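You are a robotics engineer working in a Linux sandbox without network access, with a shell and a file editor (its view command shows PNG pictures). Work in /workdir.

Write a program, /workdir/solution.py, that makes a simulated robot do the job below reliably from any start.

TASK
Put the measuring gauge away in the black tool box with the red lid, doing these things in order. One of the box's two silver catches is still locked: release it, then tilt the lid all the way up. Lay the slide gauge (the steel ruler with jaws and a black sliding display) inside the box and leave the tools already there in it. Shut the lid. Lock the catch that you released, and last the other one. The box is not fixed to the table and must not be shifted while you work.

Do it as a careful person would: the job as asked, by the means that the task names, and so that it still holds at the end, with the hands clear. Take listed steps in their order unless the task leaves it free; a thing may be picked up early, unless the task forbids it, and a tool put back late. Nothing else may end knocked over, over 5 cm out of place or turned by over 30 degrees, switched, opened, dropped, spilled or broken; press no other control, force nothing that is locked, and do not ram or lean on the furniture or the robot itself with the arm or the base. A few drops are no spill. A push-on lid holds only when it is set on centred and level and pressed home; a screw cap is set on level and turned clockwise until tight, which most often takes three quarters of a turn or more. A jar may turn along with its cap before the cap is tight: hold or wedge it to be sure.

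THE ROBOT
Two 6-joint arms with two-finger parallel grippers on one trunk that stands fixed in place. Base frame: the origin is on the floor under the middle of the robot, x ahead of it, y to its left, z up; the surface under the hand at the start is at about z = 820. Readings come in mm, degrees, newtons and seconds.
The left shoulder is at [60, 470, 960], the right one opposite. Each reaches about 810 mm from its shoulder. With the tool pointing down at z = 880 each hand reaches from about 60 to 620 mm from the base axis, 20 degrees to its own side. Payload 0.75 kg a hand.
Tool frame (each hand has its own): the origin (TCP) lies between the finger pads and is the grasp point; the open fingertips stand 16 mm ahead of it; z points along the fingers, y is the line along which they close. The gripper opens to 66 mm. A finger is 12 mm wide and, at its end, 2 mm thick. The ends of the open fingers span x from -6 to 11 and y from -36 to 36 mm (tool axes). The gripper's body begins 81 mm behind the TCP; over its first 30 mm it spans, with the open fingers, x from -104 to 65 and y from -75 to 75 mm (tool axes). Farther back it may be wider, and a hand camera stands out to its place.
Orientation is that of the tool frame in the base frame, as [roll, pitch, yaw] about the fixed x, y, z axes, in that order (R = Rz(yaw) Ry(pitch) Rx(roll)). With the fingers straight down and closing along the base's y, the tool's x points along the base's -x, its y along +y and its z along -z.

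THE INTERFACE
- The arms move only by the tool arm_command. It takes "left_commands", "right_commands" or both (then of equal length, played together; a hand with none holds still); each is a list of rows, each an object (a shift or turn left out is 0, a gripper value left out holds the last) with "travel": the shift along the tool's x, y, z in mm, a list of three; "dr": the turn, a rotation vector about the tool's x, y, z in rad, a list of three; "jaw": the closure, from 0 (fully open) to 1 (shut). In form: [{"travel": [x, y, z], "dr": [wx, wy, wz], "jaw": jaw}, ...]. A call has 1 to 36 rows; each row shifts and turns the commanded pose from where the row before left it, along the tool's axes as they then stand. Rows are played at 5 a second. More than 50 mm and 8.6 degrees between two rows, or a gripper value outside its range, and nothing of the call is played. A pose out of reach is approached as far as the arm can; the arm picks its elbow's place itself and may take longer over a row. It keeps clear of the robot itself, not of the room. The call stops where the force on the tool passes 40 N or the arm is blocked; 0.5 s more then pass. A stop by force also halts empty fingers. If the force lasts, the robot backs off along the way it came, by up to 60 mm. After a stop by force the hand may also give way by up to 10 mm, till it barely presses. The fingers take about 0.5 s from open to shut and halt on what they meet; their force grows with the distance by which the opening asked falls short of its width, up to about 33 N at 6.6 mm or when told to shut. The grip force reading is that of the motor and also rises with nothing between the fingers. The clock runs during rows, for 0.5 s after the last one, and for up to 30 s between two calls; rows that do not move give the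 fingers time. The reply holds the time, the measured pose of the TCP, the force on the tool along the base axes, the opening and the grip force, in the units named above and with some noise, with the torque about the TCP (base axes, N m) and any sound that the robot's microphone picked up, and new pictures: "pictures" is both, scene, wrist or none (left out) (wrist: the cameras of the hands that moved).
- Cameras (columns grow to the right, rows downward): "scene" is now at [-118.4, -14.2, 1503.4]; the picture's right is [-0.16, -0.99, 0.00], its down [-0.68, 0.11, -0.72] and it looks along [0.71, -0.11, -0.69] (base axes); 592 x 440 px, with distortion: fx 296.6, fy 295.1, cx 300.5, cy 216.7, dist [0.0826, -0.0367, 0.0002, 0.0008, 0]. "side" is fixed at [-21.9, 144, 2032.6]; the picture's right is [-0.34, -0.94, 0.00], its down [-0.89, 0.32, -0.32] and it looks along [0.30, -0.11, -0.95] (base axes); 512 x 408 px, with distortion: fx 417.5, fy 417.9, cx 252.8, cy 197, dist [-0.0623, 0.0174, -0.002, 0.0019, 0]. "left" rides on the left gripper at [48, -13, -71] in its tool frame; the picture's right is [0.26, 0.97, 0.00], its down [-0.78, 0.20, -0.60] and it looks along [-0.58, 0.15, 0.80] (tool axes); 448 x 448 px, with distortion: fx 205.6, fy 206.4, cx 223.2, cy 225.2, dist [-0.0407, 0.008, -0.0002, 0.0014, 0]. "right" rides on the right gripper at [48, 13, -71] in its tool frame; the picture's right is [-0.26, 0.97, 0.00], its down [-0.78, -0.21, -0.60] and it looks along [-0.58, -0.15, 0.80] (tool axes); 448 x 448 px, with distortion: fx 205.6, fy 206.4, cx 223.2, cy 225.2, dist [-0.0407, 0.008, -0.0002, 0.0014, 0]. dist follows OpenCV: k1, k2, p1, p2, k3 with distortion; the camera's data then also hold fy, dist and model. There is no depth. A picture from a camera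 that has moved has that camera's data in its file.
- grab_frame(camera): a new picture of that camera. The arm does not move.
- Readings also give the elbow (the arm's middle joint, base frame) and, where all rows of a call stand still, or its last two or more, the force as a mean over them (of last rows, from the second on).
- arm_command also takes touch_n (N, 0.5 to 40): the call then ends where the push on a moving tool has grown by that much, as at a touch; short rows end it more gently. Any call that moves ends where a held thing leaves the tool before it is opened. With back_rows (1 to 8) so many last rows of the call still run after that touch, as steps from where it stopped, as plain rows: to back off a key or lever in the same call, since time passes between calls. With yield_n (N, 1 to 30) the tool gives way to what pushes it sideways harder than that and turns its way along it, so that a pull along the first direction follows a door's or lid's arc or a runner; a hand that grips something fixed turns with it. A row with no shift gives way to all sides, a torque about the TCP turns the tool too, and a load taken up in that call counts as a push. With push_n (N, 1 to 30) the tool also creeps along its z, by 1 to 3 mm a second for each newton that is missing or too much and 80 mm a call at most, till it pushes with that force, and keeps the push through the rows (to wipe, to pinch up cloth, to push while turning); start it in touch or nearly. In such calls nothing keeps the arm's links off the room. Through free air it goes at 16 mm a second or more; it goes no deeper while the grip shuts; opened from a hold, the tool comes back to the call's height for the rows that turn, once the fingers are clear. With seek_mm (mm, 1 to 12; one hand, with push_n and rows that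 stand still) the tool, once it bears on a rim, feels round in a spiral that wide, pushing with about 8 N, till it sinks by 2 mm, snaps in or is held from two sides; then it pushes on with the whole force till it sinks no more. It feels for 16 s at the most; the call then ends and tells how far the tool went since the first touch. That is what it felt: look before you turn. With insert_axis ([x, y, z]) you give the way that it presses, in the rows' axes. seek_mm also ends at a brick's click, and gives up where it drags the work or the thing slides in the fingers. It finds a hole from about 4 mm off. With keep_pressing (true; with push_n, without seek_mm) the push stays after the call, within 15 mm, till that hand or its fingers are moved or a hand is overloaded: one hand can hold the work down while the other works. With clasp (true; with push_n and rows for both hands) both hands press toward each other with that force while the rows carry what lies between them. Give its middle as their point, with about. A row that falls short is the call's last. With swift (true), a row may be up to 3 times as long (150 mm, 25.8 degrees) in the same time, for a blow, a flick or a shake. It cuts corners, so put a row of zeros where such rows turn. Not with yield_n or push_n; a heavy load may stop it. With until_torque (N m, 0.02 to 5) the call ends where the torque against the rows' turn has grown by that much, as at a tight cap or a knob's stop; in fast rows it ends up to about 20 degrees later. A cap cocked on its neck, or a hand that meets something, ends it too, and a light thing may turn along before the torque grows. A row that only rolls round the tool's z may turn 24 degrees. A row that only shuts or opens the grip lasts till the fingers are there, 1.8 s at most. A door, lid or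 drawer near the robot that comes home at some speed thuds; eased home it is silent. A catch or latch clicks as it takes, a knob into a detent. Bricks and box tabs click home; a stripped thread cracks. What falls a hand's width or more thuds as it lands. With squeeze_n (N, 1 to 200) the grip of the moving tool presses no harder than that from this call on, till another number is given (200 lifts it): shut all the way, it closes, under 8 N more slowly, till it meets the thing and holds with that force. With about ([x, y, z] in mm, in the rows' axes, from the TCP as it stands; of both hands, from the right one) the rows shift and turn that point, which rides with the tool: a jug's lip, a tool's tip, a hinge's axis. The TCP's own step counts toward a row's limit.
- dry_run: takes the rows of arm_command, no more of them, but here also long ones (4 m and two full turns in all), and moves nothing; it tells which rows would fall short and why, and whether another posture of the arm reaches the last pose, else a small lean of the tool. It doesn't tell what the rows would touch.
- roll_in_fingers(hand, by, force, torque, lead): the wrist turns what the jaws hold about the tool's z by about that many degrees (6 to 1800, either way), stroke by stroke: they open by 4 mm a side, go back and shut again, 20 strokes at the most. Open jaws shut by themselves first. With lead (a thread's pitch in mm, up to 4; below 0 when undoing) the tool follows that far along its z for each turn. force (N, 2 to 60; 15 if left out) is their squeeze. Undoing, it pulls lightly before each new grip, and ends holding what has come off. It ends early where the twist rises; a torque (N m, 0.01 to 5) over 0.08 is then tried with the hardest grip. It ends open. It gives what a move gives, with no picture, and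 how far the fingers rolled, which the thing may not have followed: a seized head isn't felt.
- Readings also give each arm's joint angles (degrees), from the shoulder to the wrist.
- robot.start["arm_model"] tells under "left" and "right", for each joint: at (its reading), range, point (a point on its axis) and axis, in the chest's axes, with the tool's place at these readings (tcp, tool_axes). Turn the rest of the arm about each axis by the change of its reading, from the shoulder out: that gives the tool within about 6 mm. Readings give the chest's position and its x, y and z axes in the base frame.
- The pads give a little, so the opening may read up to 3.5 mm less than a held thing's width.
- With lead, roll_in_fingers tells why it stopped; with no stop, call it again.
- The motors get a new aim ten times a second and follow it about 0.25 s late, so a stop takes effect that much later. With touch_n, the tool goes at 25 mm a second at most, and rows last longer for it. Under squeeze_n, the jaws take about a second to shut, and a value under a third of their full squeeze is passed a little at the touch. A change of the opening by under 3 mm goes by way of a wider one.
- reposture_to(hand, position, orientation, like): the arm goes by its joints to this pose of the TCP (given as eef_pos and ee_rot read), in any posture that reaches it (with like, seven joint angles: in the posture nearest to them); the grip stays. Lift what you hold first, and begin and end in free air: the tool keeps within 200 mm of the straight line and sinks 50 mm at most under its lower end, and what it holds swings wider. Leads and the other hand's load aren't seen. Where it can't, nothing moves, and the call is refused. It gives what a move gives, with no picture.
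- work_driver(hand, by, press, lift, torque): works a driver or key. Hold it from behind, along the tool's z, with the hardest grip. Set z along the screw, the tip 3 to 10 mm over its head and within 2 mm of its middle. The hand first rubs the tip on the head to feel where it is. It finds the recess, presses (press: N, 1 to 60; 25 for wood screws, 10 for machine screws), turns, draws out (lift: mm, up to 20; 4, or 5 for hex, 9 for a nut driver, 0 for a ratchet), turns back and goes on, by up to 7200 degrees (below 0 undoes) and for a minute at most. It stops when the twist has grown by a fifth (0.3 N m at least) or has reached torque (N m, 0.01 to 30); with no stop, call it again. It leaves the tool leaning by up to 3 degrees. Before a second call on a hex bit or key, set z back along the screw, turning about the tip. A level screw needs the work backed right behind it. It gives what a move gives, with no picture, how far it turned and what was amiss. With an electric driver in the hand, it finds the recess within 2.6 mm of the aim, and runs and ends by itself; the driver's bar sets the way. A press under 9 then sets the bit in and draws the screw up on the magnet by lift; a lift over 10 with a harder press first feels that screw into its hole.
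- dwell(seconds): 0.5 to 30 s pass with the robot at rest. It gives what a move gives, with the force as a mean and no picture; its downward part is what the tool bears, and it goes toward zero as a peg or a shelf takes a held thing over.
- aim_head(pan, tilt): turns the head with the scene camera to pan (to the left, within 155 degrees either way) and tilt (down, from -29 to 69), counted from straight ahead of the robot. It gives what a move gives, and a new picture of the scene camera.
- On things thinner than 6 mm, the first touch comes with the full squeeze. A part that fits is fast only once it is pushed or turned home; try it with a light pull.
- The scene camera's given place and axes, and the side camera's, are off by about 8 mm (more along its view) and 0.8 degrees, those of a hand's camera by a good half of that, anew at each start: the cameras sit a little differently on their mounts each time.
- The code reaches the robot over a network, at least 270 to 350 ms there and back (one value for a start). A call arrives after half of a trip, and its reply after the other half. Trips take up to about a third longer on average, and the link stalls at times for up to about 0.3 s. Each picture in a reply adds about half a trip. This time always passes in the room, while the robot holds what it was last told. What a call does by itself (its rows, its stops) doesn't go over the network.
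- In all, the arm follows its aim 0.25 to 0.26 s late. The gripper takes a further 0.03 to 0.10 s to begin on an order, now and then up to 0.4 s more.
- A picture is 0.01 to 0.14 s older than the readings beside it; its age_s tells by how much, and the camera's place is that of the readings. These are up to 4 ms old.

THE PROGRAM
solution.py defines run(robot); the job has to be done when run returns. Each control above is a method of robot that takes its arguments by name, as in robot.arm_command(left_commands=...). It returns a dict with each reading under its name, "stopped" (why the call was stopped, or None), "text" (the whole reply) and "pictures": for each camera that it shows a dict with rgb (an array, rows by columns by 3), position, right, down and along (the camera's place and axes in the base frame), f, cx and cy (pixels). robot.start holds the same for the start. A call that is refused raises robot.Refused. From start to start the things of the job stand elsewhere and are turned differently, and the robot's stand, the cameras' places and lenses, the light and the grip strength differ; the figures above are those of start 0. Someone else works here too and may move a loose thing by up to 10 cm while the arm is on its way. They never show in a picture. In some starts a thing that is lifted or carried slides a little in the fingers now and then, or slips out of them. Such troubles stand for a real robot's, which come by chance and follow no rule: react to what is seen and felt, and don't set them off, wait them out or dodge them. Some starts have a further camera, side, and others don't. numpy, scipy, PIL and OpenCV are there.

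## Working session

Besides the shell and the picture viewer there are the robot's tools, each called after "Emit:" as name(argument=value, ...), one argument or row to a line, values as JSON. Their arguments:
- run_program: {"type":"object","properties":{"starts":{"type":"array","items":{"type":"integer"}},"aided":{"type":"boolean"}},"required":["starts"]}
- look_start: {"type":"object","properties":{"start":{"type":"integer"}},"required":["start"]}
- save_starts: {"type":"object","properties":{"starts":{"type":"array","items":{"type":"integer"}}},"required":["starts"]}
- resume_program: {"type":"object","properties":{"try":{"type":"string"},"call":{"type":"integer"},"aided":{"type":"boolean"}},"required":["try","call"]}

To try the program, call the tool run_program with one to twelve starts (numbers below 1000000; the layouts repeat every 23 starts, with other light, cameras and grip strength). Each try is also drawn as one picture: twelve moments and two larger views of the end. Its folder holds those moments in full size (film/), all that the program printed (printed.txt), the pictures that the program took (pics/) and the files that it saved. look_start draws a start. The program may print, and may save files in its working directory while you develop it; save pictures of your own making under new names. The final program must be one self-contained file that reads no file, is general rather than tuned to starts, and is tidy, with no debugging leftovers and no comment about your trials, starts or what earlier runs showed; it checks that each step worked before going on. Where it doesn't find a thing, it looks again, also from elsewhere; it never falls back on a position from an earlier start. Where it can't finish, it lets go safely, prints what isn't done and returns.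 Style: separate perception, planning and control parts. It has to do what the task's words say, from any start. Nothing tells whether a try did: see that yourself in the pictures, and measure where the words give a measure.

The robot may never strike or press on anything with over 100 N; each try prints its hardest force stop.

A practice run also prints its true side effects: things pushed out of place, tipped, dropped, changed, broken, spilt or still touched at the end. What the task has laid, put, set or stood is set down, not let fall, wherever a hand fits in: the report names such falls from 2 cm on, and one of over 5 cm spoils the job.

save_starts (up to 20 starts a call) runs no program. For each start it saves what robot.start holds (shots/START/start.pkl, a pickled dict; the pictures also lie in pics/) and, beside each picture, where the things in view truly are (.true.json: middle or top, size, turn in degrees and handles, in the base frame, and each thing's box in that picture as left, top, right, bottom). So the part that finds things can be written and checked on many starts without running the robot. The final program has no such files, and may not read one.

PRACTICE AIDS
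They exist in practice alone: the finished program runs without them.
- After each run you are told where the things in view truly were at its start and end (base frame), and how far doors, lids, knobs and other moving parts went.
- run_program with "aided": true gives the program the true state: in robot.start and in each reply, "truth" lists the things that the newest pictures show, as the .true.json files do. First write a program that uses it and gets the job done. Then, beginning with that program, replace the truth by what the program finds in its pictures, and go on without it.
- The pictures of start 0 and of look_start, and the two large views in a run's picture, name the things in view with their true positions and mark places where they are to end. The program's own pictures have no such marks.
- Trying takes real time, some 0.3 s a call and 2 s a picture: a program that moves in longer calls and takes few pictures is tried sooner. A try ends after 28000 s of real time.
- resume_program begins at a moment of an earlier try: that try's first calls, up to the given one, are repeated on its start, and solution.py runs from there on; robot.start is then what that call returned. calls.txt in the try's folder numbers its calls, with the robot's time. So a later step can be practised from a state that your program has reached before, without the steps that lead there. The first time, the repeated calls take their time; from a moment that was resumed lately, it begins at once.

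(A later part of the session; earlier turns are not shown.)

```bash
cd /workdir && ls -la . src my runs && cat src/p0_head.py
```

```text
.:
total 64
drwxr-xr-x  8 agent agent  4096 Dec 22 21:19 .
drwxr-xr-x 22 root  root   4096 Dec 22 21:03 ..
drwxr-xr-x  2 agent agent  4096 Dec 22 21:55 my
drwxr-xr-x  2 agent agent  4096 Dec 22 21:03 pics
drwxr-xr-x  8 agent agent  4096 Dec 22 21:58 runs
drwxr-xr-x 42 agent agent  4096 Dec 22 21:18 shots
-rw-r--r--  1 agent agent 30989 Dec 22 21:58 solution.py
drwxr-xr-x  2 agent agent  4096 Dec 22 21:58 src
drwxr-xr-x  3 agent agent  4096 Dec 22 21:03 start0

my:
total 13016
drwxr-xr-x 2 agent agent    4096 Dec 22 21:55 .
drwxr-xr-x 8 agent agent    4096 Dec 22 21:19 ..
-rw-r--r-- 1 agent agent 1304830 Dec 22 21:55 a.png
-rw-r--r-- 1 agent agent 1911833 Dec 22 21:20 b.png
-rw-r--r-- 1 agent agent    7336 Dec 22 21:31 boxfit.py
-rw-r--r-- 1 agent agent    1334 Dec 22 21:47 cat.py
-rw-r--r-- 1 agent agent    4937 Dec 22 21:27 fing.py
-rw-r--r-- 1 agent agent    1852 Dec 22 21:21 fit0.py
-rw-r--r-- 1 agent agent   44525 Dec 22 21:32 kin.pkl
-rw-r--r-- 1 agent agent    1265 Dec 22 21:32 kin.py
-rw-r--r-- 1 agent agent    1346 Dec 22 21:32 kin2.py
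-rw-r--r-- 1 agent agent    1497 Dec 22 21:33 kin3.py
-rw-r--r-- 1 agent agent    1571 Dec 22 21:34 kin4.py
-rw-r--r-- 1 agent agent 4682469 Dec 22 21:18 m1.png
-rw-r--r-- 1 agent agent 4521998 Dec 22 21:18 m2.png
-rw-r--r-- 1 agent agent  781900 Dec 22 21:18 m3.png
-rw-r--r-- 1 agent agent     855 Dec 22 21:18 mont.py
-rw-r--r-- 1 agent agent    1626 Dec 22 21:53 t_per.py
-rw-r--r-- 1 agent agent     666 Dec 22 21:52 trk.py
-rw-r--r-- 1 agent agent     482 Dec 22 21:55 viz.py
-rw-r--r-- 1 agent agent     777 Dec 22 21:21 zoom.py

runs:
total 32
drwxr-xr-x 8 agent agent 4096 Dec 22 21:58 .
drwxr-xr-x 8 agent agent 4096 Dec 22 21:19 ..
drwxr-xr-x 4 agent agent 4096 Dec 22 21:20 003_start0
drwxr-xr-x 4 agent agent 4096 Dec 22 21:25 004_start1
drwxr-xr-x 4 agent agent 4096 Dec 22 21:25 004_start3
drwxr-xr-x 4 agent agent 4096 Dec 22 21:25 004_start4
drwxr-xr-x 4 agent agent 4096 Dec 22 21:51 005_start0
drwxr-xr-x 4 agent agent 4096 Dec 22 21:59 006_start0

src:
total 64
drwxr-xr-x 2 agent agent  4096 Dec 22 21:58 .
drwxr-xr-x 8 agent agent  4096 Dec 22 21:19 ..
-rw-r--r-- 1 agent agent  1913 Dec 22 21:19 e1.py
-rw-r--r-- 1 agent agent  1293 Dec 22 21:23 e2.py
-rw-r--r-- 1 agent agent  1201 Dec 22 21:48 e3.py
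-rw-r--r-- 1 agent agent  1064 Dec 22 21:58 e4.py
-rw-r--r-- 1 agent agent  3457 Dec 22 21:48 explib.py
-rw-r--r-- 1 agent agent  7620 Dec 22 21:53 p0_head.py
-rw-r--r-- 1 agent agent 17914 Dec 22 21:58 p1_perception.py
-rw-r--r-- 1 agent agent  4391 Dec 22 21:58 x_rig.py
"""Puts the slide gauge away in the tool box: catch, lid, gauge, lid, both catches.

Lengths are in mm and angles in degrees, except in rotation vectors and joint vectors (radians).
Poses are 4 x 4 matrices.  The box frame has its origin on the table under the middle of the box,
x from the catches to the hinge, y to the left and z up.
"""
import itertools
from collections import namedtuple

import cv2
import numpy as np


class Trouble(Exception):
    """A step of the job cannot be finished."""


# ======================================================================================
# Geometry
# ======================================================================================

X, Y, Z = np.eye(3)


def unit(v):
    v = np.asarray(v, float)
    return v / (np.linalg.norm(v, axis=-1, keepdims=True) + 1e-12)


def rotation(vector):
    return cv2.Rodrigues(np.asarray(vector, float))[0]


def pose(place=(0, 0, 0), axes=np.eye(3)):
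    result = np.eye(4)
    result[:3, :3], result[:3, 3] = axes, place
    return result


def turned(axis, degrees, about=(0, 0, 0)):
    """The motion that turns about a line."""
    axes = rotation(np.radians(degrees) * np.asarray(axis, float))
    return pose(about - axes @ about, axes)


def inverse(frame):
    return pose(-frame[:3, :3].T @ frame[:3, 3], frame[:3, :3].T)


def carry(frame, points):
    return np.asarray(points, float) @ frame[:3, :3].T + frame[:3, 3]


def nudge(step):
    """The pose for a shift and a rotation vector, given as six numbers."""
    return pose(step[:3], rotation(step[3:]))


def step_between(a, b):
    """The six numbers for which b = a @ nudge(them)."""
    relative = inverse(a) @ b
    axes = relative[:3, :3]
    sine = (axes - axes.T)[[2, 0, 1], [1, 2, 0]] / 2
    return np.r_[relative[:3, 3], sine if np.trace(axes) > 2.9999 else cv2.Rodrigues(axes)[0].ravel()]


def squared_up(axes):
    left, _, right = np.linalg.svd(axes)
    return left @ right


def heading(yaw, dip=0.0):
    """The direction that is turned by yaw from x and dips below the level."""
    yaw, dip = np.radians([yaw, dip])
    return np.array([np.cos(yaw) * np.cos(dip), np.sin(yaw) * np.cos(dip), -np.sin(dip)])


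def yaw_of(direction):
    return float(np.degrees(np.arctan2(direction[1], direction[0])))


def tool_axes(pointing, closing):
    """Axes of a tool whose fingers point one way and close, as nearly as they can, along another."""
    z = unit(pointing)
    x = unit(np.cross(closing, z))
    return np.column_stack([x, np.cross(z, x), z])


# ======================================================================================
# Shapes of the things
# ======================================================================================

SIDES = {"left": 1, "right": -1}

OUTSIDE, BLACK, RED, LABEL, UNSURE = range(5)
Block = namedtuple("Block", "frame low high paint")

BOX_HALF = np.array([100.0, 200.0])
BOX_CORNER_RADIUS = 9.0
RIM_Z = 121.0
LID_TOP_Z = 165.7
HINGE = np.array([102.0, 0.0, 120.0])
LID_OPEN = 105.0
TAB_FRONT_X = -117.7
TAB_UNDER_Z = 123.4
CATCH_Y = 110.0
CATCH_HALF_WIDTH = 18.0
CATCH_OPEN = 70.0

FINGERTIP = np.array([2.8, 0.0, 16.0])
FULL_OPENING = 66.0
# A shut finger on the +y side of the tool: its hull, and its outline as the hand's camera sees it
# (from, to, number of samples).
FINGER_HULL = np.array([[8, 0, 17], [-2, 0, 15], [8, 2, 17], [20, 25, -37], [27, 7, -48], [27, 27, -48],
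                        [-29, 7, -58], [-29, 27, -58], [-21, 25, -37], [15, 7, -62], [15, 27, -60],
                        [-20, 7, -80], [-20, 27, -80]], float)
FINGER_OUTLINE = [((5.2, 0.2, 16.9), (0.6, 0.3, 15.9), 3),
                  ((-2.7, 0.5, 11.2), (-27.1, 7.2, -56.3), 14),
                  ((9.2, 3.3, 13.6), (17.3, 20.5, -26.4), 10)]


def lid_frame(angle):
    """Takes points of the shut lid to where they are at this opening angle."""
    return turned(Y, angle, HINGE)


def catch_frame(side, angle):
    """The frame of a catch: its origin is the pivot, and its z points up when it is locked."""
    return pose([-102.0, SIDES[side] * CATCH_Y, 95.0]) @ turned(Y, -angle)


def box_blocks(lid, catches):
    """The tool box as blocks, body and lid first.  A catch's angle may be None, for unknown."""
    body, top = pose(), lid_frame(lid)
    blocks = [(body, [*-BOX_HALF, 0], [*BOX_HALF, RIM_Z], BLACK),
              (top, [*-BOX_HALF, RIM_Z], [*BOX_HALF, LID_TOP_Z], RED),
              (top, [TAB_FRONT_X, -35, TAB_UNDER_Z], [-99, 35, 129], RED),
              (body, [-100.3, -60.4, 45], [-99.9, 60.4, 74.5], LABEL),
              (top, [-9, -70, LID_TOP_Z], [9, 70, 202], UNSURE)]
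    for side, angle in catches.items():
        y = SIDES[side] * CATCH_Y
        blocks.append((top, [-110.8, y - 18, 121.3], [-99, y + 18, 127], RED))
        if angle is None:
            blocks.append((body, [-156, y - 20, 82], [-100, y + 20, 141], UNSURE))
        else:
            blocks.append((catch_frame(side, angle), [-15, -20, -5], [1, 20, 45], UNSURE))
            blocks.append((catch_frame(side, angle), [-28, -20, 38], [-10, 20, 45], UNSURE))
    return [Block(frame, np.array(low, float), np.array(high, float), paint) for frame, low, high, paint in blocks]


def both_fingers(points, opening):
    """Points of the shut +y finger, as they lie on each of the two fingers at this opening."""
    return [(points + Y * opening / 2) * [1, sign, 1] for sign in (1, -1)]


class Kinematics:
    """An arm's six joints, after the robot's own model of them."""

    def __init__(self, start, side):
        model = start["arm_model"][side]
        chest = pose(start["chest position"], np.transpose(start["chest axes"]))
        self.side = side
        self.used = [i for i, axis in enumerate(model["axis"]) if np.any(axis)]
        self.rest = np.radians(model["at"])[self.used]
        self.low, self.high = np.radians(model["range"])[self.used].T
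        self.points = carry(chest, model["point"])[self.used]
        self.axes = unit(model["axis"] @ chest[:3, :3].T)[self.used]
        self.home = chest @ pose(model["tcp"], squared_up(np.transpose(model["tool_axes"])))
        self.shoulder = self.points[1]

    def joints_in(self, reply):
        return np.radians(reply[self.side + "_joint angles"])[self.used]

    def tool_in(self, reply):
        roll, pitch, yaw = reply[self.side + "_ee_rot"]
        return pose(reply[self.side + "_eef_pos"]) @ turned(Z, yaw) @ turned(Y, pitch) @ turned(X, roll)

    def chain(self, joints):
        """The tool's pose, and each joint's place and axis."""
        frame, points, axes = np.eye(4), [], []
        for point, axis, angle in zip(self.points, self.axes, np.degrees(joints - self.rest)):
            points.append(carry(frame, point))
            axes.append(frame[:3, :3] @ axis)
            frame = frame @ turned(axis, angle, point)
        return frame @ self.home, np.array(points), np.array(axes)

    def tool(self, joints):
        return self.chain(joints)[0]

    def solve(self, goal, joints):
        """The joints near the given ones that put the tool at the goal, or None."""
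        lever = 200.0
        for _ in range(40):
            tool, points, axes = self.chain(joints)
            miss = (step_between(tool, goal).reshape(2, 3) @ tool[:3, :3].T * [[1], [lever]]).ravel()
            if np.linalg.norm(miss) < 0.05:
                return joints
            slopes = np.hstack([np.cross(axes, tool[:3, 3] - points), lever * axes])
            step = np.linalg.solve(slopes @ slopes.T + 4 * np.eye(6), slopes @ miss)
            joints = joints + step * min(1.0, 0.4 / np.abs(step).max())
        return None
```

```bash
cd /workdir && cat src/p1_perception.py
```

```text
# ======================================================================================
# Perception: pictures, and the fit of known shapes to them
# ======================================================================================

class Picture:
    """A camera's picture with its lens.  Points are given in the camera's frame."""

    def __init__(self, data):
        self.rgb = np.ascontiguousarray(data["rgb"]).astype(np.float32)
        self.size = np.array(self.rgb.shape[1::-1])
        self.stated_pose = pose(data["position"],
                                squared_up(np.column_stack([data["right"], data["down"], data["along"]])))
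        self.focal = np.array([data["f"], data.get("fy", data["f"])], float)
        self.centre = np.array([data["cx"], data["cy"]], float)
        self.distortion = np.array(data.get("dist", np.zeros(5)), float)
        self.colour = cv2.GaussianBlur(self.rgb, (0, 0), 0.7)
        red, green, blue = cv2.split(self.colour)
        self.redness = (red - np.maximum(green, blue)) / (red + green + 25)
        self.lightness = np.log((red + green + blue) / 3 + 15)
        self.hidden = np.zeros(self.rgb.shape[:2], np.uint8)

    def project(self, points):
        depth = np.maximum(points[..., 2], 1e-3)
        x, y = points[..., 0] / depth, points[..., 1] / depth
        shrink = np.minimum(1.0, 2.5 / (np.hypot(x, y) + 1e-9))
        x, y = x * shrink, y * shrink
        k1, k2, p1, p2, k3 = self.distortion
        r2 = np.minimum(x * x + y * y, 2.5)
        radial = 1 + r2 * (k1 + r2 * (k2 + r2 * k3))
        bent = [x * radial + 2 * p1 * x * y + p2 * (r2 + 2 * x * x),
                y * radial + p1 * (r2 + 2 * y * y) + 2 * p2 * x * y]
        return np.stack(bent, -1) * self.focal + self.centre

    def across(self, points, sideways):
        """The pixels of points, and the unit directions in which a step sideways takes them."""
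        pixels = self.project(points)
        return pixels, unit(self.project(points + 0.1 * unit(sideways)) - pixels)

    def shows(self, pixels):
        inside = np.all((pixels > 3) & (pixels < self.size - 4), axis=-1)
        column, row = np.moveaxis(np.clip(pixels, 0, self.size - 1).astype(int), -1, 0)
        return inside & (self.hidden[row, column] == 0)

    def hide(self, points, margin):
        """Marks what lies behind the hull of these points as hidden."""
        ends = points[np.transpose(np.triu_indices(len(points), 1))]
        dense = np.linspace(ends[:, 0], ends[:, 1], 5).reshape(-1, 3)
        dense = dense[dense[:, 2] > 5]
        if len(dense):
            hull = cv2.convexHull(self.project(dense).astype(np.int32))
            cv2.fillConvexPoly(self.hidden, hull, 1)
            cv2.polylines(self.hidden, [hull], True, 1, 2 * margin)


def sample(image, pixels):
    """The image's values at a two-dimensional array of pixels."""
    return cv2.remap(image, pixels.astype(np.float32), None, cv2.INTER_LINEAR, borderMode=cv2.BORDER_REPLICATE)


def edge_normals(picture, points, along, outward):
    """The pixels of edge points, and the edges' normals in the picture on the outward side."""
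    pixels, tangents = picture.across(points, along)
    normals = tangents[:, ::-1] * [1, -1]
    return pixels, normals * np.sign(np.sum(normals * picture.across(points, outward)[1], 1))[:, None]


def search_across(pixels, normals, reach, strength, least):
    """Looks across each edge for the greatest strength; gives the pixels, and where there is one."""
    offsets = np.linspace(-reach, reach, 41)
    tried = pixels[:, None] + offsets[:, None] * normals[:, None]
    score = strength(tried, normals[:, None]) * (1 - 0.3 * (offsets / max(reach, 6)) ** 2)
    best = score.argmax(1)
    return tried[np.arange(len(best)), best], (score.max(1) > least) & (best > 0) & (best < len(offsets) - 1)


def fit_edges(misses, values, prior, scale, worth):
    """Robust least squares under a prior (an information matrix); gives values and information."""
    information = prior
    for _ in range(3):
        miss = misses(values)
        slopes = np.column_stack([(misses(values + 1e-4 * e) - miss) / 1e-4 for e in np.eye(len(values))])
        weights = worth / max(1.0, scale) ** 2 / (1 + (miss / scale) ** 2)
        information = prior + slopes.T @ (slopes * weights[:, None])
        values = values - np.linalg.solve(information, slopes.T @ (weights * miss) + prior @ values)
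    return values, information


def fit_mount(picture, stated, opening):
    """Where a hand's camera truly sits on its tool, from the outline of the open fingers.

    Gives the camera's pose in the tool's frame, and the share of the outline that fits.
    """
    lines = [np.linspace(a, b, count) for a, b, count in FINGER_OUTLINE]
    along = np.vstack([np.gradient(line, axis=0) for line in lines])
    points, ahead, core = (carry(inverse(stated), np.vstack(both_fingers(p, opening)))
                           for p in (np.vstack(lines), np.vstack(lines) + along, 0 * along + [0, 10, -25]))

    def step_up(pixels, normals, gap=1.0):
        return sample(picture.lightness, pixels + gap * normals) - sample(picture.lightness, pixels - gap * normals)

    def sharp_step(pixels, normals):
        return (sample(picture.colour, pixels + normals) - sample(picture.colour, pixels - normals)).mean(-1)

    def seen(values):
        return picture.project(carry(inverse(nudge(values)), points))

    normals = edge_normals(picture, points, ahead - points, points - core)[1]
    shifts = np.array(list(itertools.product(np.arange(-18, 18.1, 1.5), repeat=3)))
    contrast = step_up(picture.project(points - shifts[:, None]), normals, 2.5)
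    values = np.r_[shifts[np.clip(contrast, 0, 0.4).mean(1).argmax()], 0, 0, 0]
    prior = np.diag(np.repeat([4.5, 0.006], 3) ** -2)
    for reach in (8, 4, 2.5):
        found, good = search_across(seen(values), normals, reach, sharp_step, 4)

        def misses(trial):
            return np.sum((seen(trial) - found) * normals, 1)[good]

        values = fit_edges(misses, values, prior, reach / 5, 2.0)[0]
    return stated @ nudge(values), np.sum(np.abs(misses(values)) < 1) / len(points)


def cast_rays(blocks, eye, rays):
    """For each ray, how many of its lengths it goes, and the paint and face that it meets."""
    depth, paint, face = np.full(len(rays), np.inf), np.full(len(rays), OUTSIDE), np.zeros(len(rays), int)
    for block in blocks:
        start, way = carry(inverse(block.frame), eye), rays @ block.frame[:3, :3] + 1e-9
        a, b = (block.low - start) / way, (block.high - start) / way
        entries = np.minimum(a, b)
        entry = entries.max(1)
        hit = (entry > 0) & (entry < np.maximum(a, b).min(1)) & (entry < depth)
        depth[hit], paint[hit], face[hit] = entry[hit], block.paint, entries.argmax(1)[hit]
    return depth, paint, face


def block_edges(block, eye, rounded):
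    """Points along a block's edges, with their directions.  Upright edges may be rounded."""
    points, along = [], []
    for axis, ends in itertools.product(range(3), itertools.product((False, True), repeat=2)):
        length = block.high[axis] - block.low[axis]
        corner = np.where(np.insert(ends, axis, False), block.high, block.low)
        if length < 3 or (block.paint == LABEL and corner[0] == block.high[0]):
            continue
        if rounded and axis == 2:
            outward = np.sign(corner) * [1, 1, 0]
            middle = corner - BOX_CORNER_RADIUS * outward
            rim = unit(np.cross(Z, middle - carry(inverse(block.frame), eye)))
            corner = middle + BOX_CORNER_RADIUS * rim * np.sign(rim @ outward)
            if np.any(rim * np.sign(rim @ outward) * outward < 0):
                continue
        margin = 14 if rounded and axis < 2 else 2.5
        spots = np.linspace(margin, length - margin, max(2, int(length / (6 if rounded else 4))))
        points.append(corner + spots[:, None] * np.eye(3)[axis])
        along.append(np.tile(block.frame[:3, axis], (len(spots), 1)))
    return carry(block.frame, np.vstack(points)), np.vstack(along)


Outline = namedtuple("Outline", "points on_lid pixels normals behind ahead")


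def box_outline(picture, camera, lid, catches):
    """The box's edges that a camera (its pose in the box frame) sees, and the paint on either side."""
    blocks, eye = box_blocks(lid, catches), camera[:3, 3]
    parts = []
    for index, block in enumerate(blocks):
        if block.paint == UNSURE:
            continue
        points, along = block_edges(block, eye, rounded=index < 2)
        probes = points.copy()
        if index < 2:
            upright = np.abs(along @ block.frame[:3, 2]) > 0.9
            local = carry(inverse(block.frame), points[upright])
            probes[upright] = carry(block.frame, np.c_[np.sign(local[:, :2]) * BOX_HALF, local[:, 2]])
        parts.append((points, probes, along, np.full(len(points), block.paint == RED)))
    points, probes, along, on_lid = map(np.concatenate, zip(*parts))
    rays = probes - eye
    distance = np.linalg.norm(rays, axis=1)
    aside = unit(np.cross(rays, along)) * (2 * distance / picture.focal[0])[:, None]
    (depth, _, _), (_, behind, face_a), (_, ahead, face_b) = (cast_rays(blocks, eye, rays + k * aside)
                                                              for k in (0, -1, 1))
    pixels, normals = edge_normals(picture, carry(inverse(camera), points),
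                                   along @ camera[:3, :3], aside @ camera[:3, :3])
    sees_top = carry(inverse(lid_frame(lid)), eye)[2] > LID_TOP_Z
    crease = (behind == RED) & (face_a != face_b) & sees_top
    for k in (-3, 3):
        crease &= cast_rays(blocks, eye, rays + k * aside)[1] == RED
    keep = ((depth > 1 - 1.5 / distance) & (behind != UNSURE) & (ahead != UNSURE) & ((behind != ahead) | crease)
            & picture.shows(pixels) & (rays @ camera[:3, 2] > 0.5 * distance))
    return Outline(*(item[keep] for item in (points, on_lid, pixels, normals, behind, ahead)))


def outline_strength(picture, outline):
    """A measure of how much the picture looks, at given pixels, like each edge of the outline."""
    redder = ((outline.ahead == RED) * 1 - (outline.behind == RED))[:, None]
    lighter = ((outline.behind == BLACK) * 1 - (outline.ahead == BLACK))[:, None]

    def strength(pixels, normals):
        def change(image, gap):
            return sample(image, pixels + gap * normals) - sample(image, pixels - gap * normals)

        red_step, light_step = change(picture.redness, 2.5), change(picture.lightness, 2.5)
        is_red = sample(picture.redness, pixels) > 0.2
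        likeness = np.select([redder != 0, lighter != 0],
                             [redder * red_step / 0.15, lighter * light_step / 0.4 * ~is_red],
                             np.abs(light_step) / 0.2 * is_red * (np.abs(red_step) < 0.25))
        return np.sqrt(np.linalg.norm(change(picture.colour, 0.75), axis=-1)) * np.clip(likeness, 0, 1)

    return strength


BoxFit = namedtuple("BoxFit", "step spread lid share count")


def fit_box(picture, camera, spread, lid, lid_doubt, catches):
    """Fits the box's edges, from a guess of the camera's pose in the box frame and its covariance.

    Gives the step to the camera's true pose with its covariance, the lid's angle, and the share
    and number of edge points that fit.
    """
    prior = np.zeros((7, 7))
    prior[:6, :6], prior[6, 6] = np.linalg.inv(spread), max(lid_doubt, 0.01) ** -2

    def refine(reaches):
        values, information, count, total = np.zeros(7), prior, 0, 1
        for reach in reaches:
            outline = box_outline(picture, camera @ nudge(values[:6]), max(lid + values[6], 0), catches)
            if len(outline.points) < 10:
                return BoxFit(np.zeros(6), spread, lid, 0.0, 0)
            found, good = search_across(outline.pixels, outline.normals, reach,
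                                        outline_strength(picture, outline), 2.5)
            drawn_at = max(values[6], -lid)

            def misses(trial):
                points = np.where(outline.on_lid[:, None], carry(lid_frame(trial[6] - drawn_at), outline.points),
                                  outline.points)
                pixels = picture.project(carry(inverse(camera @ nudge(trial[:6])), points))
                return np.sum((pixels - found) * outline.normals, 1)[good]

            values, information = fit_edges(misses, values, prior, reach / 4, 0.25)
            count, total = int(np.sum(np.abs(misses(values)) < 1)), len(good)
        return BoxFit(values[:6], np.linalg.inv(information)[:6, :6], lid + values[6], count / total, count)

    best = refine((10, 7, 5, 3, 2.5))
    if best.share < 0.85:
        best = max(best, refine((36, 28, 20, 14, 10, 7, 5, 5, 3, 2.5)), key=lambda fit: fit.count)
    return best


def from_above(picture, camera, height, middle, half_size, cell):
    """The points of a level grid (rows along y, columns along x) and their pixels in a picture."""
    xs, ys = (m + np.arange(-h, h, cell) for m, h in zip(middle, half_size))
    points = np.stack([*np.meshgrid(xs, ys), np.full((len(ys), len(xs)), height)], -1)
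    return points, picture.project(carry(inverse(camera), points))


def find_shut_box(picture, camera, table_z):
    """The box's rough pose, from the largest red patch at the height of its lid; or None."""
    cell = 4.0
    points, pixels = from_above(picture, camera, table_z + LID_TOP_Z, (500, 0), (500, 800), cell)
    red = ((sample(picture.redness, pixels) > 0.25) & picture.shows(pixels)).astype(np.uint8)
    red = cv2.morphologyEx(red, cv2.MORPH_OPEN, np.ones((5, 5), np.uint8))
    count, labels, stats, _ = cv2.connectedComponentsWithStats(red)
    if count < 2:
        return None
    patch = points[labels == 1 + stats[1:, cv2.CC_STAT_AREA].argmax()]
    corners = cv2.boxPoints(cv2.minAreaRect(patch[:, :2].astype(np.float32)))
    short, long = sorted([corners[1] - corners[0], corners[2] - corners[1]], key=np.linalg.norm)
    if not (160 < np.linalg.norm(short) < 300 and 340 < np.linalg.norm(long) < 480):
        return None
    middle = corners.mean(0)
    backward = unit(short) * np.sign(short @ (middle - camera[:2, 3]))
    middle = middle + backward * (np.linalg.norm(short) / 2 - BOX_HALF[0])
    return pose([*middle, table_z]) @ turned(Z, yaw_of(backward))


class Calibration:
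    """A Kalman filter over the box's pose and the errors of the head's camera and of the arms.

    An arm's error is an offset in each joint, and a slack that holds only near its last picture.
    """

    BOX, HEAD = slice(0, 6), slice(6, 12)
    OFFSETS = {"left": slice(12, 18), "right": slice(18, 24)}
    SLACK = {"left": slice(24, 30), "right": slice(30, 36)}
    BOX_DOUBT = np.array([30, 30, 3, 0.001, 0.001, 0.1])
    HEAD_DOUBT = np.array([7, 7, 11, 0.01, 0.01, 0.01])
    OFFSET_DOUBT = np.radians([0.8, 0.8, 0.8, 2.2, 2.2, 3.2])
    SLACK_DOUBT = np.array([1.5, 1.5, 1.5, 0.006, 0.006, 0.006])

    def __init__(self, kinematics, box):
        self.kinematics, self.first_box = kinematics, box
        self.state = np.zeros(36)
        self.spread = np.diag(np.r_[self.BOX_DOUBT, self.HEAD_DOUBT, np.tile(self.OFFSET_DOUBT, 2),
                                    np.tile(self.SLACK_DOUBT, 2)] ** 2)

    def box(self, state=None):
        return self.first_box @ nudge((self.state if state is None else state)[self.BOX])

    def head_camera(self, stated, state=None):
        """The head camera's pose in the box frame."""
        state = self.state if state is None else state
        return inverse(self.box(state)) @ stated @ nudge(state[self.HEAD])

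    def tool_error(self, side, joints, state=None):
        """The true tool's pose in the frame of the tool as it is read, at these joints."""
        state, arm = self.state if state is None else state, self.kinematics[side]
        return (inverse(arm.tool(joints)) @ arm.tool(joints + state[self.OFFSETS[side]])
                @ nudge(state[self.SLACK[side]]))

    def tool(self, side, reply, state=None):
        """A tool's true pose in the box frame."""
        arm = self.kinematics[side]
        return inverse(self.box(state)) @ arm.tool_in(reply) @ self.tool_error(side, arm.joints_in(reply), state)

    def reading_for(self, side, goal, joints):
        """What the tool reads when it truly is at a pose of the box frame, near these joints."""
        return self.box() @ goal @ inverse(self.tool_error(side, joints))

    def fade(self, part, doubt, kept):
        self.state[part] *= kept
        self.spread[part, :] *= kept
        self.spread[:, part] *= kept
        self.spread[part, part] += np.diag((1 - kept ** 2) * doubt ** 2)

    def arm_moved(self, side, distance):
        self.fade(self.SLACK[side], self.SLACK_DOUBT, np.exp(-distance / 400))

    def box_may_have_moved(self, distance):
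        self.spread[self.BOX, self.BOX] += np.diag((distance * np.array([1, 1, 0, 0, 0, 0.005])) ** 2)

    def box_found_at(self, box):
        self.first_box = box
        self.fade(self.BOX, self.BOX_DOUBT, 0.0)

    def absorb(self, picture, camera_of, lid, lid_doubt, catches):
        """Learns from the box in a picture, if it fits.  camera_of(state) is in the box frame."""
        camera = camera_of(self.state)
        slopes = np.column_stack([step_between(camera, camera_of(self.state + 1e-4 * e)) / 1e-4
                                  for e in np.eye(len(self.state))])
        expected = slopes @ self.spread @ slopes.T + np.diag(np.repeat([0.3, 0.001], 3) ** 2)
        fit = fit_box(picture, camera, expected, lid, lid_doubt, catches)
        if is_good(fit):
            gain = self.spread @ slopes.T @ np.linalg.inv(expected)
            self.state = self.state + gain @ fit.step
            self.spread = self.spread - gain @ (expected - fit.spread) @ gain.T
        return fit


def is_good(fit):
    return fit.share > 0.55 and fit.count > 40
```

```bash
cd /workdir && cat src/x_rig.py src/e4.py; cat my/mont.py my/viz.py my/zoom.py my/t_per.py
```

```text
import pickle,builtins
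LOG=[];OUT=open('out.txt','w')
def say(*a): builtins.print(*[np.round(x,1).tolist() if isinstance(x,np.ndarray) else round(x,2) if isinstance(x,float) else x for x in a],file=OUT,flush=True)
class Rig:
    def __init__(s,robot):
        s.robot=robot;r=s.reply=robot.start;LOG.append(dict(tag='start',r=r))
        s.K={k:Kinematics(r,k) for k in SIDES};s.aim={k:s.K[k].tool_in(r) for k in SIDES};s.trim={k:np.zeros(3) for k in SIDES}
        s.lid=0;s.cs={'left':None,'right':None}
        P=Picture(r['pictures']['scene']);s.cal=Calibration(s.K,find_shut_box(P,P.stated_pose,820))
        s.cal.absorb(P,lambda x:s.cal.head_camera(P.stated_pose,x),0,0,s.cs);s.M={}
        for k in SIDES:
            P=Picture(r['pictures'][k]);s.M[k],sh=fit_mount(P,inverse(s.aim[k])@P.stated_pose,r[k+'_opening']);say('mount',sh)
    def q(s,k): return s.K[k].joints_in(s.reply)
    def tool(s,k): return s.cal.tool(k,s.reply)
    def tip(s,k): return carry(s.tool(k),FINGERTIP)
    def play(s,k,aims,step=40,astep=8,jaw=None,hold=0,tag='',pictures=None,quiet=False,**kw):
        rows=[];a=s.aim[k]
        for b in aims:
            d=step_between(a,b);n=max(1,int(np.ceil(max(np.linalg.norm(d[:3])/step,np.degrees(np.linalg.norm(d[3:]))/astep))))
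            rows+=[a@nudge(d*(i+1)/n) for i in range(n)];a=b
        rows+=[a]*hold;before=s.tool(k)
        while rows:
            part,rows=rows[:36],rows[36:];cm=[]
            for b in part:
                d=step_between(s.aim[k],b);s.aim[k]=b;cm.append({'travel':d[:3].tolist(),'dr':d[3:].tolist(),**({} if jaw is None else {'jaw':jaw})})
            r=s.reply=s.robot.arm_command(**{k+'_commands':cm},**kw,**({'pictures':pictures} if pictures and not rows else {}))
            LOG.append(dict(tag=tag,r=r))
            if r['stopped'] or 'out of reach' in r['text']: s.aim[k]=s.K[k].tool_in(r);break
        d=step_between(before,s.tool(k));s.cal.arm_moved(k,np.linalg.norm(d[:3])+200*np.linalg.norm(d[3:]))
        fit=''
        if k in r['pictures']:
            P=Picture(r['pictures'][k])
            for h in both_fingers(FINGER_HULL,r[k+'_opening']):P.hide(carry(inverse(s.M[k]),h),5)
            s.cal.box_may_have_moved(1.);a=s.tip(k)
            f=s.cal.absorb(P,lambda x:s.cal.tool(k,r,x)@s.M[k],s.lid,0 if s.lid==0 else 5,s.cs);fit='fit %.2f %d lid %.1f jump %s'%(f.share,f.count,f.lid,(s.tip(k)-a).round(1))
        LOG[-1].update(tool={j:s.tool(j) for j in SIDES},M=s.M,box=s.cal.box(),state=s.cal.state.copy())
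        if not quiet or r['stopped']: s.show(k,tag,fit)
        return r
    def show(s,k,tag,fit=''):
        r=s.reply
        extra=[l[:110] for l in r['text'].split('\n') if not l.startswith(('t:','left_','right_','chest','head pan','left joints','right joints','stops so'))]
        T={t['name']:t for t in r.get('truth',[])}
        tr=' '.join('%s' % T[n]['now'] for n in('left catch','right catch','tool box lid') if n in T)+' '+' '.join('%d,%d'%tuple(T[n]['pivot'][:2]) for n in('left catch','right catch') if n in T)
        say(len(LOG)-1,tag,k[0],'tip',s.tip(k),'lag',(s.aim[k]-s.K[k].tool_in(r))[:3,3],'F',np.round(r[k+'_contact_force']).astype(int),'op%d'%r[k+'_opening'],'|',tr,fit,extra or '')
    def read(s,k,goal,q=None): return pose(s.trim[k])@s.cal.reading_for(k,goal,s.q(k) if q is None else q)
    def go(s,k,goals,**kw):
        q=s.q(k);A=[]
        for g in goals:
            q=s.K[k].solve(s.cal.reading_for(k,g,q),q);A.append(s.read(k,g,q))
        return s.play(k,A,**kw)
    def joint(s,k,goal,seed=None,**kw):
        s.trim[k]=np.zeros(3);q0=s.q(k)
        if goal.ndim==1:q=goal
        else:
            q=s.K[k].solve(s.cal.box()@goal,q0 if seed is None else np.radians(seed));q=s.K[k].solve(s.cal.reading_for(k,goal,q),q)
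        say('  joints',np.degrees(q).round())
        n=max(2,int(np.degrees(np.abs(q-q0).max())/5));return s.play(k,[s.K[k].tool(q0+(q-q0)*(i+1)/n) for i in range(n)],**kw)
    def settle(s,k,goal,tol=1.2,tag='settle',n=5,**kw):
        for i in range(n):
            e=carry(goal,FINGERTIP)-s.tip(k)
            if np.abs(e).max()<tol:break
            s.trim[k]=s.trim[k]+s.cal.box()[:3,:3]@e;s.go(k,[goal],step=4,quiet=True)
        s.go(k,[goal],tag=tag+str(i),**kw)
def at(tip,axes): return pose(tip,axes)@pose(-FINGERTIP)
def run(robot):
    g=Rig(robot)
    try: experiment(g)
    finally: pickle.dump(LOG,open('log.pkl','wb'))
def experiment(g):
    k='left';R=tool_axes(heading(0,70),Y)
    g.joint(k,at([-170,80,250],R),hold=2,pictures='wrist',tag='view')
    g.go(k,[at([-140,110,165],R)],hold=2,pictures='wrist',tag='view',step=20)
    g.go(k,[at([-121,110,150],R)],jaw=1,hold=2,step=5)
    g.settle(k,at([-121,110,147],R),pictures='both')
    for z in range(143,109,-3): g.go(k,[at([-121,110,z],R)],step=3,tag='press',pictures='wrist' if z in(134,122) else None)
    g.go(k,[at([-150,110,160],R)],step=8,pictures='both',jaw=0,hold=2)
    g.go(k,[at([-170,110,250],R)]);g.joint(k,g.K[k].rest)
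    k='right';R=tool_axes(heading(0,55),Y)
    g.joint(k,at([-170,-80,250],R),hold=2,pictures='wrist',tag='view')
    g.go(k,[at([-175,-110,130],R)],hold=2,pictures='wrist',tag='view',step=20)
    R=tool_axes(heading(45,10),Z)
    g.go(k,[at([-200,-130,200],g.tool(k)[:3,:3])])
    R=tool_axes(heading(50,0),[-1,1,0])
    g.joint(k,at([-185,-130,150],R),hold=2,pictures='both',tag='view',seed=[70,20,120,-20,-50,10])
    g.go(k,[at([-170,-125,85],R)],hold=2,pictures='both',tag='view',step=10)
import cv2,sys,numpy as np
def mont(files,out,cols=3,scale=1.0,crop=None,label=True):
    ims=[]
    for f in files:
        im=cv2.imread(f) if isinstance(f,str) else f
        if crop: im=im[crop[1]:crop[3],crop[0]:crop[2]]
        im=cv2.resize(im,None,fx=scale,fy=scale,interpolation=cv2.INTER_CUBIC if scale>1 else cv2.INTER_AREA)
        if label and isinstance(f,str): cv2.putText(im,'/'.join(f.split('/')[-3:]).replace('/pics',''),(3,12),0,0.4,(0,255,255),1)
        ims.append(im)
    h=max(i.shape[0] for i in ims);w=max(i.shape[1] for i in ims)
    rows=(len(ims)+cols-1)//cols
    M=np.zeros((rows*h,cols*w,3),np.uint8)
    for k,i in enumerate(ims):
        M[k//cols*h:k//cols*h+i.shape[0],k%cols*w:k%cols*w+i.shape[1]]=i
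    cv2.imwrite(out,M)
if __name__=='__main__':
    mont(sys.argv[4:],sys.argv[1],int(sys.argv[2]),float(sys.argv[3]))
def overlay(P,camera,lid,cs,s=2,gamma=.7):
    im=cv2.resize((255*(P.rgb[...,::-1]/255.)**gamma).astype(np.uint8),None,fx=s,fy=s,interpolation=cv2.INTER_CUBIC)
    o=box_outline(P,camera,lid,cs)
    if len(o.points)<2: return im
    f,g=search_across(o.pixels,o.normals,2.5,outline_strength(P,o),2.5)
    for q,x,k in zip(o.pixels,np.linalg.norm(f-o.pixels,axis=1),g): cv2.circle(im,tuple(np.round((q+.5)*s-.5).astype(int)),1,(0,255,0) if x<1 and k else (255,0,0),-1)
    return im
import cv2,numpy as np
def zoom(f,x0,y0,w,h,s,gamma=0.6,grid=10):
    im=cv2.imread(f) if isinstance(f,str) else f
    im=im[y0:y0+h,x0:x0+w]
    im=(255*(im/255.)**gamma).astype(np.uint8)
    im=cv2.resize(im,None,fx=s,fy=s,interpolation=cv2.INTER_CUBIC)
    if grid:
        for x in range((x0//grid+1)*grid,x0+w,grid):
            X=int((x-x0+.5)*s); cv2.line(im,(X,0),(X,6),(0,255,0),1)
            if x%(2*grid)==0: cv2.putText(im,str(x),(X-10,18),0,.35,(0,255,0),1)
            for y in range((y0//grid+1)*grid,y0+h,grid): im[int((y-y0+.5)*s),X]=(0,255,0)
        for y in range((y0//grid+1)*grid,y0+h,grid):
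            Y=int((y-y0+.5)*s); cv2.line(im,(0,Y),(6,Y),(0,255,0),1)
            if y%(2*grid)==0: cv2.putText(im,str(y),(8,Y+4),0,.35,(0,255,0),1)
    return im
import pickle,time,sys,json
exec(open('src/p0_head.py').read()+open('src/p1_perception.py').read())
np.set_printoptions(linewidth=220,suppress=True)
for run in sys.argv[1:]:
    L=pickle.load(open(f'runs/{run}/log.pkl','rb'));r=L[0]['r'];K={k:Kinematics(r,k) for k in SIDES};t=time.time()
    P=Picture(r['pictures']['scene']);b=find_shut_box(P,P.stated_pose,820);cal=Calibration(K,b);cs={'left':0,'right':70}
    f=cal.absorb(P,lambda s:cal.head_camera(P.stated_pose,s),0,0,cs);print(b[:3,3].round(1),cal.box()[:3,3].round(1),round(f.share,2),[x['pivot'] for x in r['truth'] if x['name']=='tool box lid'],round(time.time()-t,2))
    M={}
    for k in SIDES:
        P=Picture(r['pictures'][k]);st=inverse(K[k].tool_in(r))@P.stated_pose;M[k],sh=fit_mount(P,st,r[k+'_opening']);print(k,M[k][:3,3].round(1),round(sh,2))
    for e in L[1:]:
        r=e['r']
        if e['tag'] in('wall','show'):continue
        for k in SIDES:
            if k not in r['pictures']:continue
            t=time.time();P=Picture(r['pictures'][k]);m,sh=fit_mount(P,inverse(K[k].tool_in(r))@P.stated_pose,r[k+'_opening'])
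            for h in both_fingers(FINGER_HULL,r[k+'_opening']):P.hide(carry(inverse(M[k]),h),5)
            cal.arm_moved(k,300);a=cal.tool(k,r)
            f=cal.absorb(P,lambda s:cal.tool(k,r,s)@M[k],0,0,cs)
            print(k[0],'%.2f %d'%(f.share,f.count),'tcp jump',(cal.tool(k,r)-a)[:3,3].round(1),'slack',cal.state[cal.SLACK[k]][:3].round(1),'mount',(m-M[k])[:3,3].round(1),round(sh,2),'%.2fs'%(time.time()-t))
    print(cal.box()[:3,3].round(1),round(yaw_of(cal.box()[:3,0]),2),np.degrees(cal.state[12:24]).round(1))
```

View /workdir/start0/pics/000_scene.png

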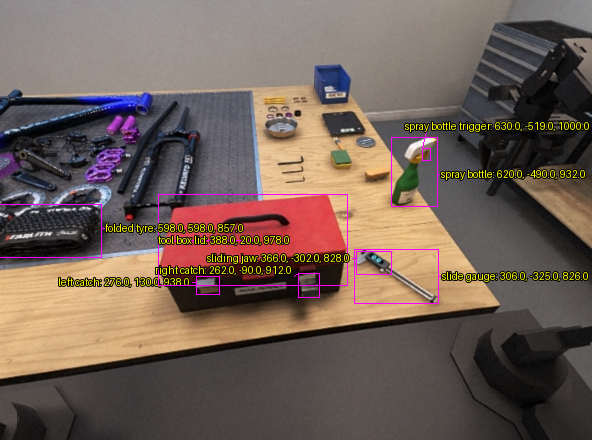

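```bash
cd /workdir && cat runs/006_start0/out.txt; ls runs/006_start0/pics; python3 my/mont.py my/a.png 4 1 runs/006_start0/pics/*left.png runs/006_start0/pics/*right.png
```

```text
mount 0.87
mount 0.94
  joints [76.0, 5.0, 81.0, -19.0, 89.0, 75.0]
1 view l tip [-166.7, 78.1, 243.3] lag [0.6, -1.4, 4.4] F [-3, 13, -6] op65 | 0.1 70.0 -0.0 288,130 288,-90 fit 0.95 295 lid -0.0 jump [ 3.9 -3.6 -2.3] 
2 view l tip [-141.3, 110.5, 154.0] lag [2.2, 0.1, 10.7] F [3, -14, 2] op65 | 0.1 70.0 -0.0 288,130 288,-90 fit 0.96 205 lid -0.0 jump [ 1.   0.1 -0.3] 
3  l tip [-122.1, 110.8, 150.8] lag [1.1, -0.7, -0.8] F [-2, 0, 4] op0 | 0.1 70.0 -0.0 288,130 288,-90  
9 settle4 l tip [-122.9, 111.0, 146.3] lag [1.0, -2.9, 6.5] F [-1, 3, -2] op0 | 0.1 70.0 -0.0 288,130 288,-90 fit 0.95 172 lid 0.0 jump [-0.3 -0.3 -0.4] 
10 press l tip [-122.6, 109.4, 146.5] lag [1.0, -1.1, 2.7] F [-2, 3, 1] op0 | 0.1 70.0 -0.0 288,130 288,-90  
11 press l tip [-122.4, 108.5, 145.5] lag [0.8, -0.3, 0.7] F [1, -4, 6] op0 | 0.1 70.0 -0.0 288,130 288,-90  
12 press l tip [-122.1, 108.2, 143.6] lag [0.6, -0.0, -0.4] F [0, -3, 5] op0 | 0.1 70.0 -0.0 288,130 288,-90  
13 press l tip [-121.8, 107.9, 141.9] lag [0.5, 0.3, -1.7] F [1, -2, 6] op0 | 0.1 70.0 -0.0 288,130 288,-90 fit 0.95 174 lid 0.0 jump [ 0.2  0.  -0. ] 
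14 press l tip [-124.0, 107.6, 140.0] lag [2.5, 0.5, -2.8] F [-2, -6, 13] op0 | 3.2 70.0 -0.0 288,130 288,-90  
15 press l tip [-125.0, 107.2, 137.5] lag [3.5, 0.9, -3.3] F [-1, -2, 10] op0 | 8.6 70.0 -0.0 288,130 288,-90  
16 press l tip [-123.8, 107.0, 135.4] lag [2.4, 1.0, -4.2] F [-2, -2, 10] op0 | 14.7 70.0 -0.0 288,130 288,-90  
17 press l tip [-126.6, 107.0, 132.8] lag [4.7, 1.3, -4.7] F [-6, -4, 14] op0 | 20.3 70.0 -0.0 288,130 288,-90 fit 0.94 170 lid 0.0 jump [-0.4  0.4 -0.1] 
18 press l tip [-126.8, 107.0, 132.7] lag [5.3, 0.9, -7.6] F [-7, 1, 14] op0 | 20.6 70.0 -0.0 288,130 288,-90  
19 press l tip [-127.1, 106.8, 131.0] lag [5.6, 1.0, -8.9] F [-7, -3, 19] op0 | 23.4 70.0 -0.0 289,130 289,-90  
20 press l tip [-127.7, 106.2, 128.0] lag [6.2, 1.6, -8.8] F [-3, -2, 9] op0 | 30.5 70.0 -0.0 292,129 290,-91  
21 press l tip [-127.6, 106.4, 122.3] lag [6.1, 1.4, -6.1] F [-8, -1, 11] op0 | 41.2 70.0 -0.0 296,129 292,-91  
22  l tip [-154.8, 112.1, 151.8] lag [-2.3, -3.3, 14.5] F [0, -1, -8] op65 | 46.7 70.0 -0.0 296,129 292,-91 fit 0.85 184 lid -0.0 jump [-6.4 -0.   0.1] 
23  l tip [-170.5, 107.4, 242.3] lag [0.1, 1.4, 13.9] F [1, -1, -7] op65 | 46.7 70.0 -0.0 296,129 292,-91  
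  joints [-0.0, -19.0, 91.0, 0.0, 109.0, -0.0]
24  l tip [-101.4, 453.1, 319.9] lag [-3.4, -0.3, 0.7] F [11, -1, 7] op65 | 46.7 70.0 -0.0 296,129 292,-91  
  joints [84.0, 10.0, 79.0, -35.0, 88.0, 86.0]
25 view r tip [-169.3, -91.0, 246.5] lag [-0.4, 2.8, 4.6] F [-1, -16, -6] op65 | 46.7 70.0 -0.0 296,129 292,-91 fit 0.96 318 lid -0.0 jump [ 0.2 -7.9  1.1] 
26 view r tip [-176.3, -112.5, 122.3] lag [0.0, 1.0, 7.8] F [0, 11, 2] op65 | 46.7 70.0 -0.0 296,129 292,-91 fit 0.91 203 lid 0.0 jump [-1.3 -1.2 -0.1] 
27  r tip [-196.4, -128.6, 182.2] lag [-3.4, -1.7, 18.2] F [1, 0, -8] op65 | 46.7 70.0 -0.0 296,129 292,-91  
  joints [89.0, 5.0, 153.0, 42.0, -75.0, -17.0]
28 view r tip [-181.6, -132.8, 151.0] lag [-1.3, -0.1, 0.3] F [2, 3, 6] op65 | 46.7 70.0 -0.0 296,129 292,-91 fit 0.80 116 lid 0.0 jump [ 2.4 -3.4  1.2] 
29 view r tip [-169.7, -127.8, 83.2] lag [-0.5, 2.5, 1.7] F [-1, -5, 10] op65 | 46.7 70.0 -0.0 296,129 292,-91 fit 0.82 184 lid -0.0 jump [-0.3 -0.3 -0. ] 
000_left.json
000_left.png
000_right.json
000_right.png
000_scene.json
000_scene.png
000_side.json
000_side.png
001_left.json
001_left.png
002_left.json
002_left.png
011_left.json
011_left.png
011_scene.json
011_scene.png
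015_left.json
015_left.png
020_left.json
020_left.png
027_left.json
027_left.png
027_scene.json
027_scene.png
031_right.json
031_right.png
032_right.json
032_right.png
035_right.json
035_right.png
035_scene.json
035_scene.png
036_right.json
036_right.png
036_scene.json
036_scene.png
```

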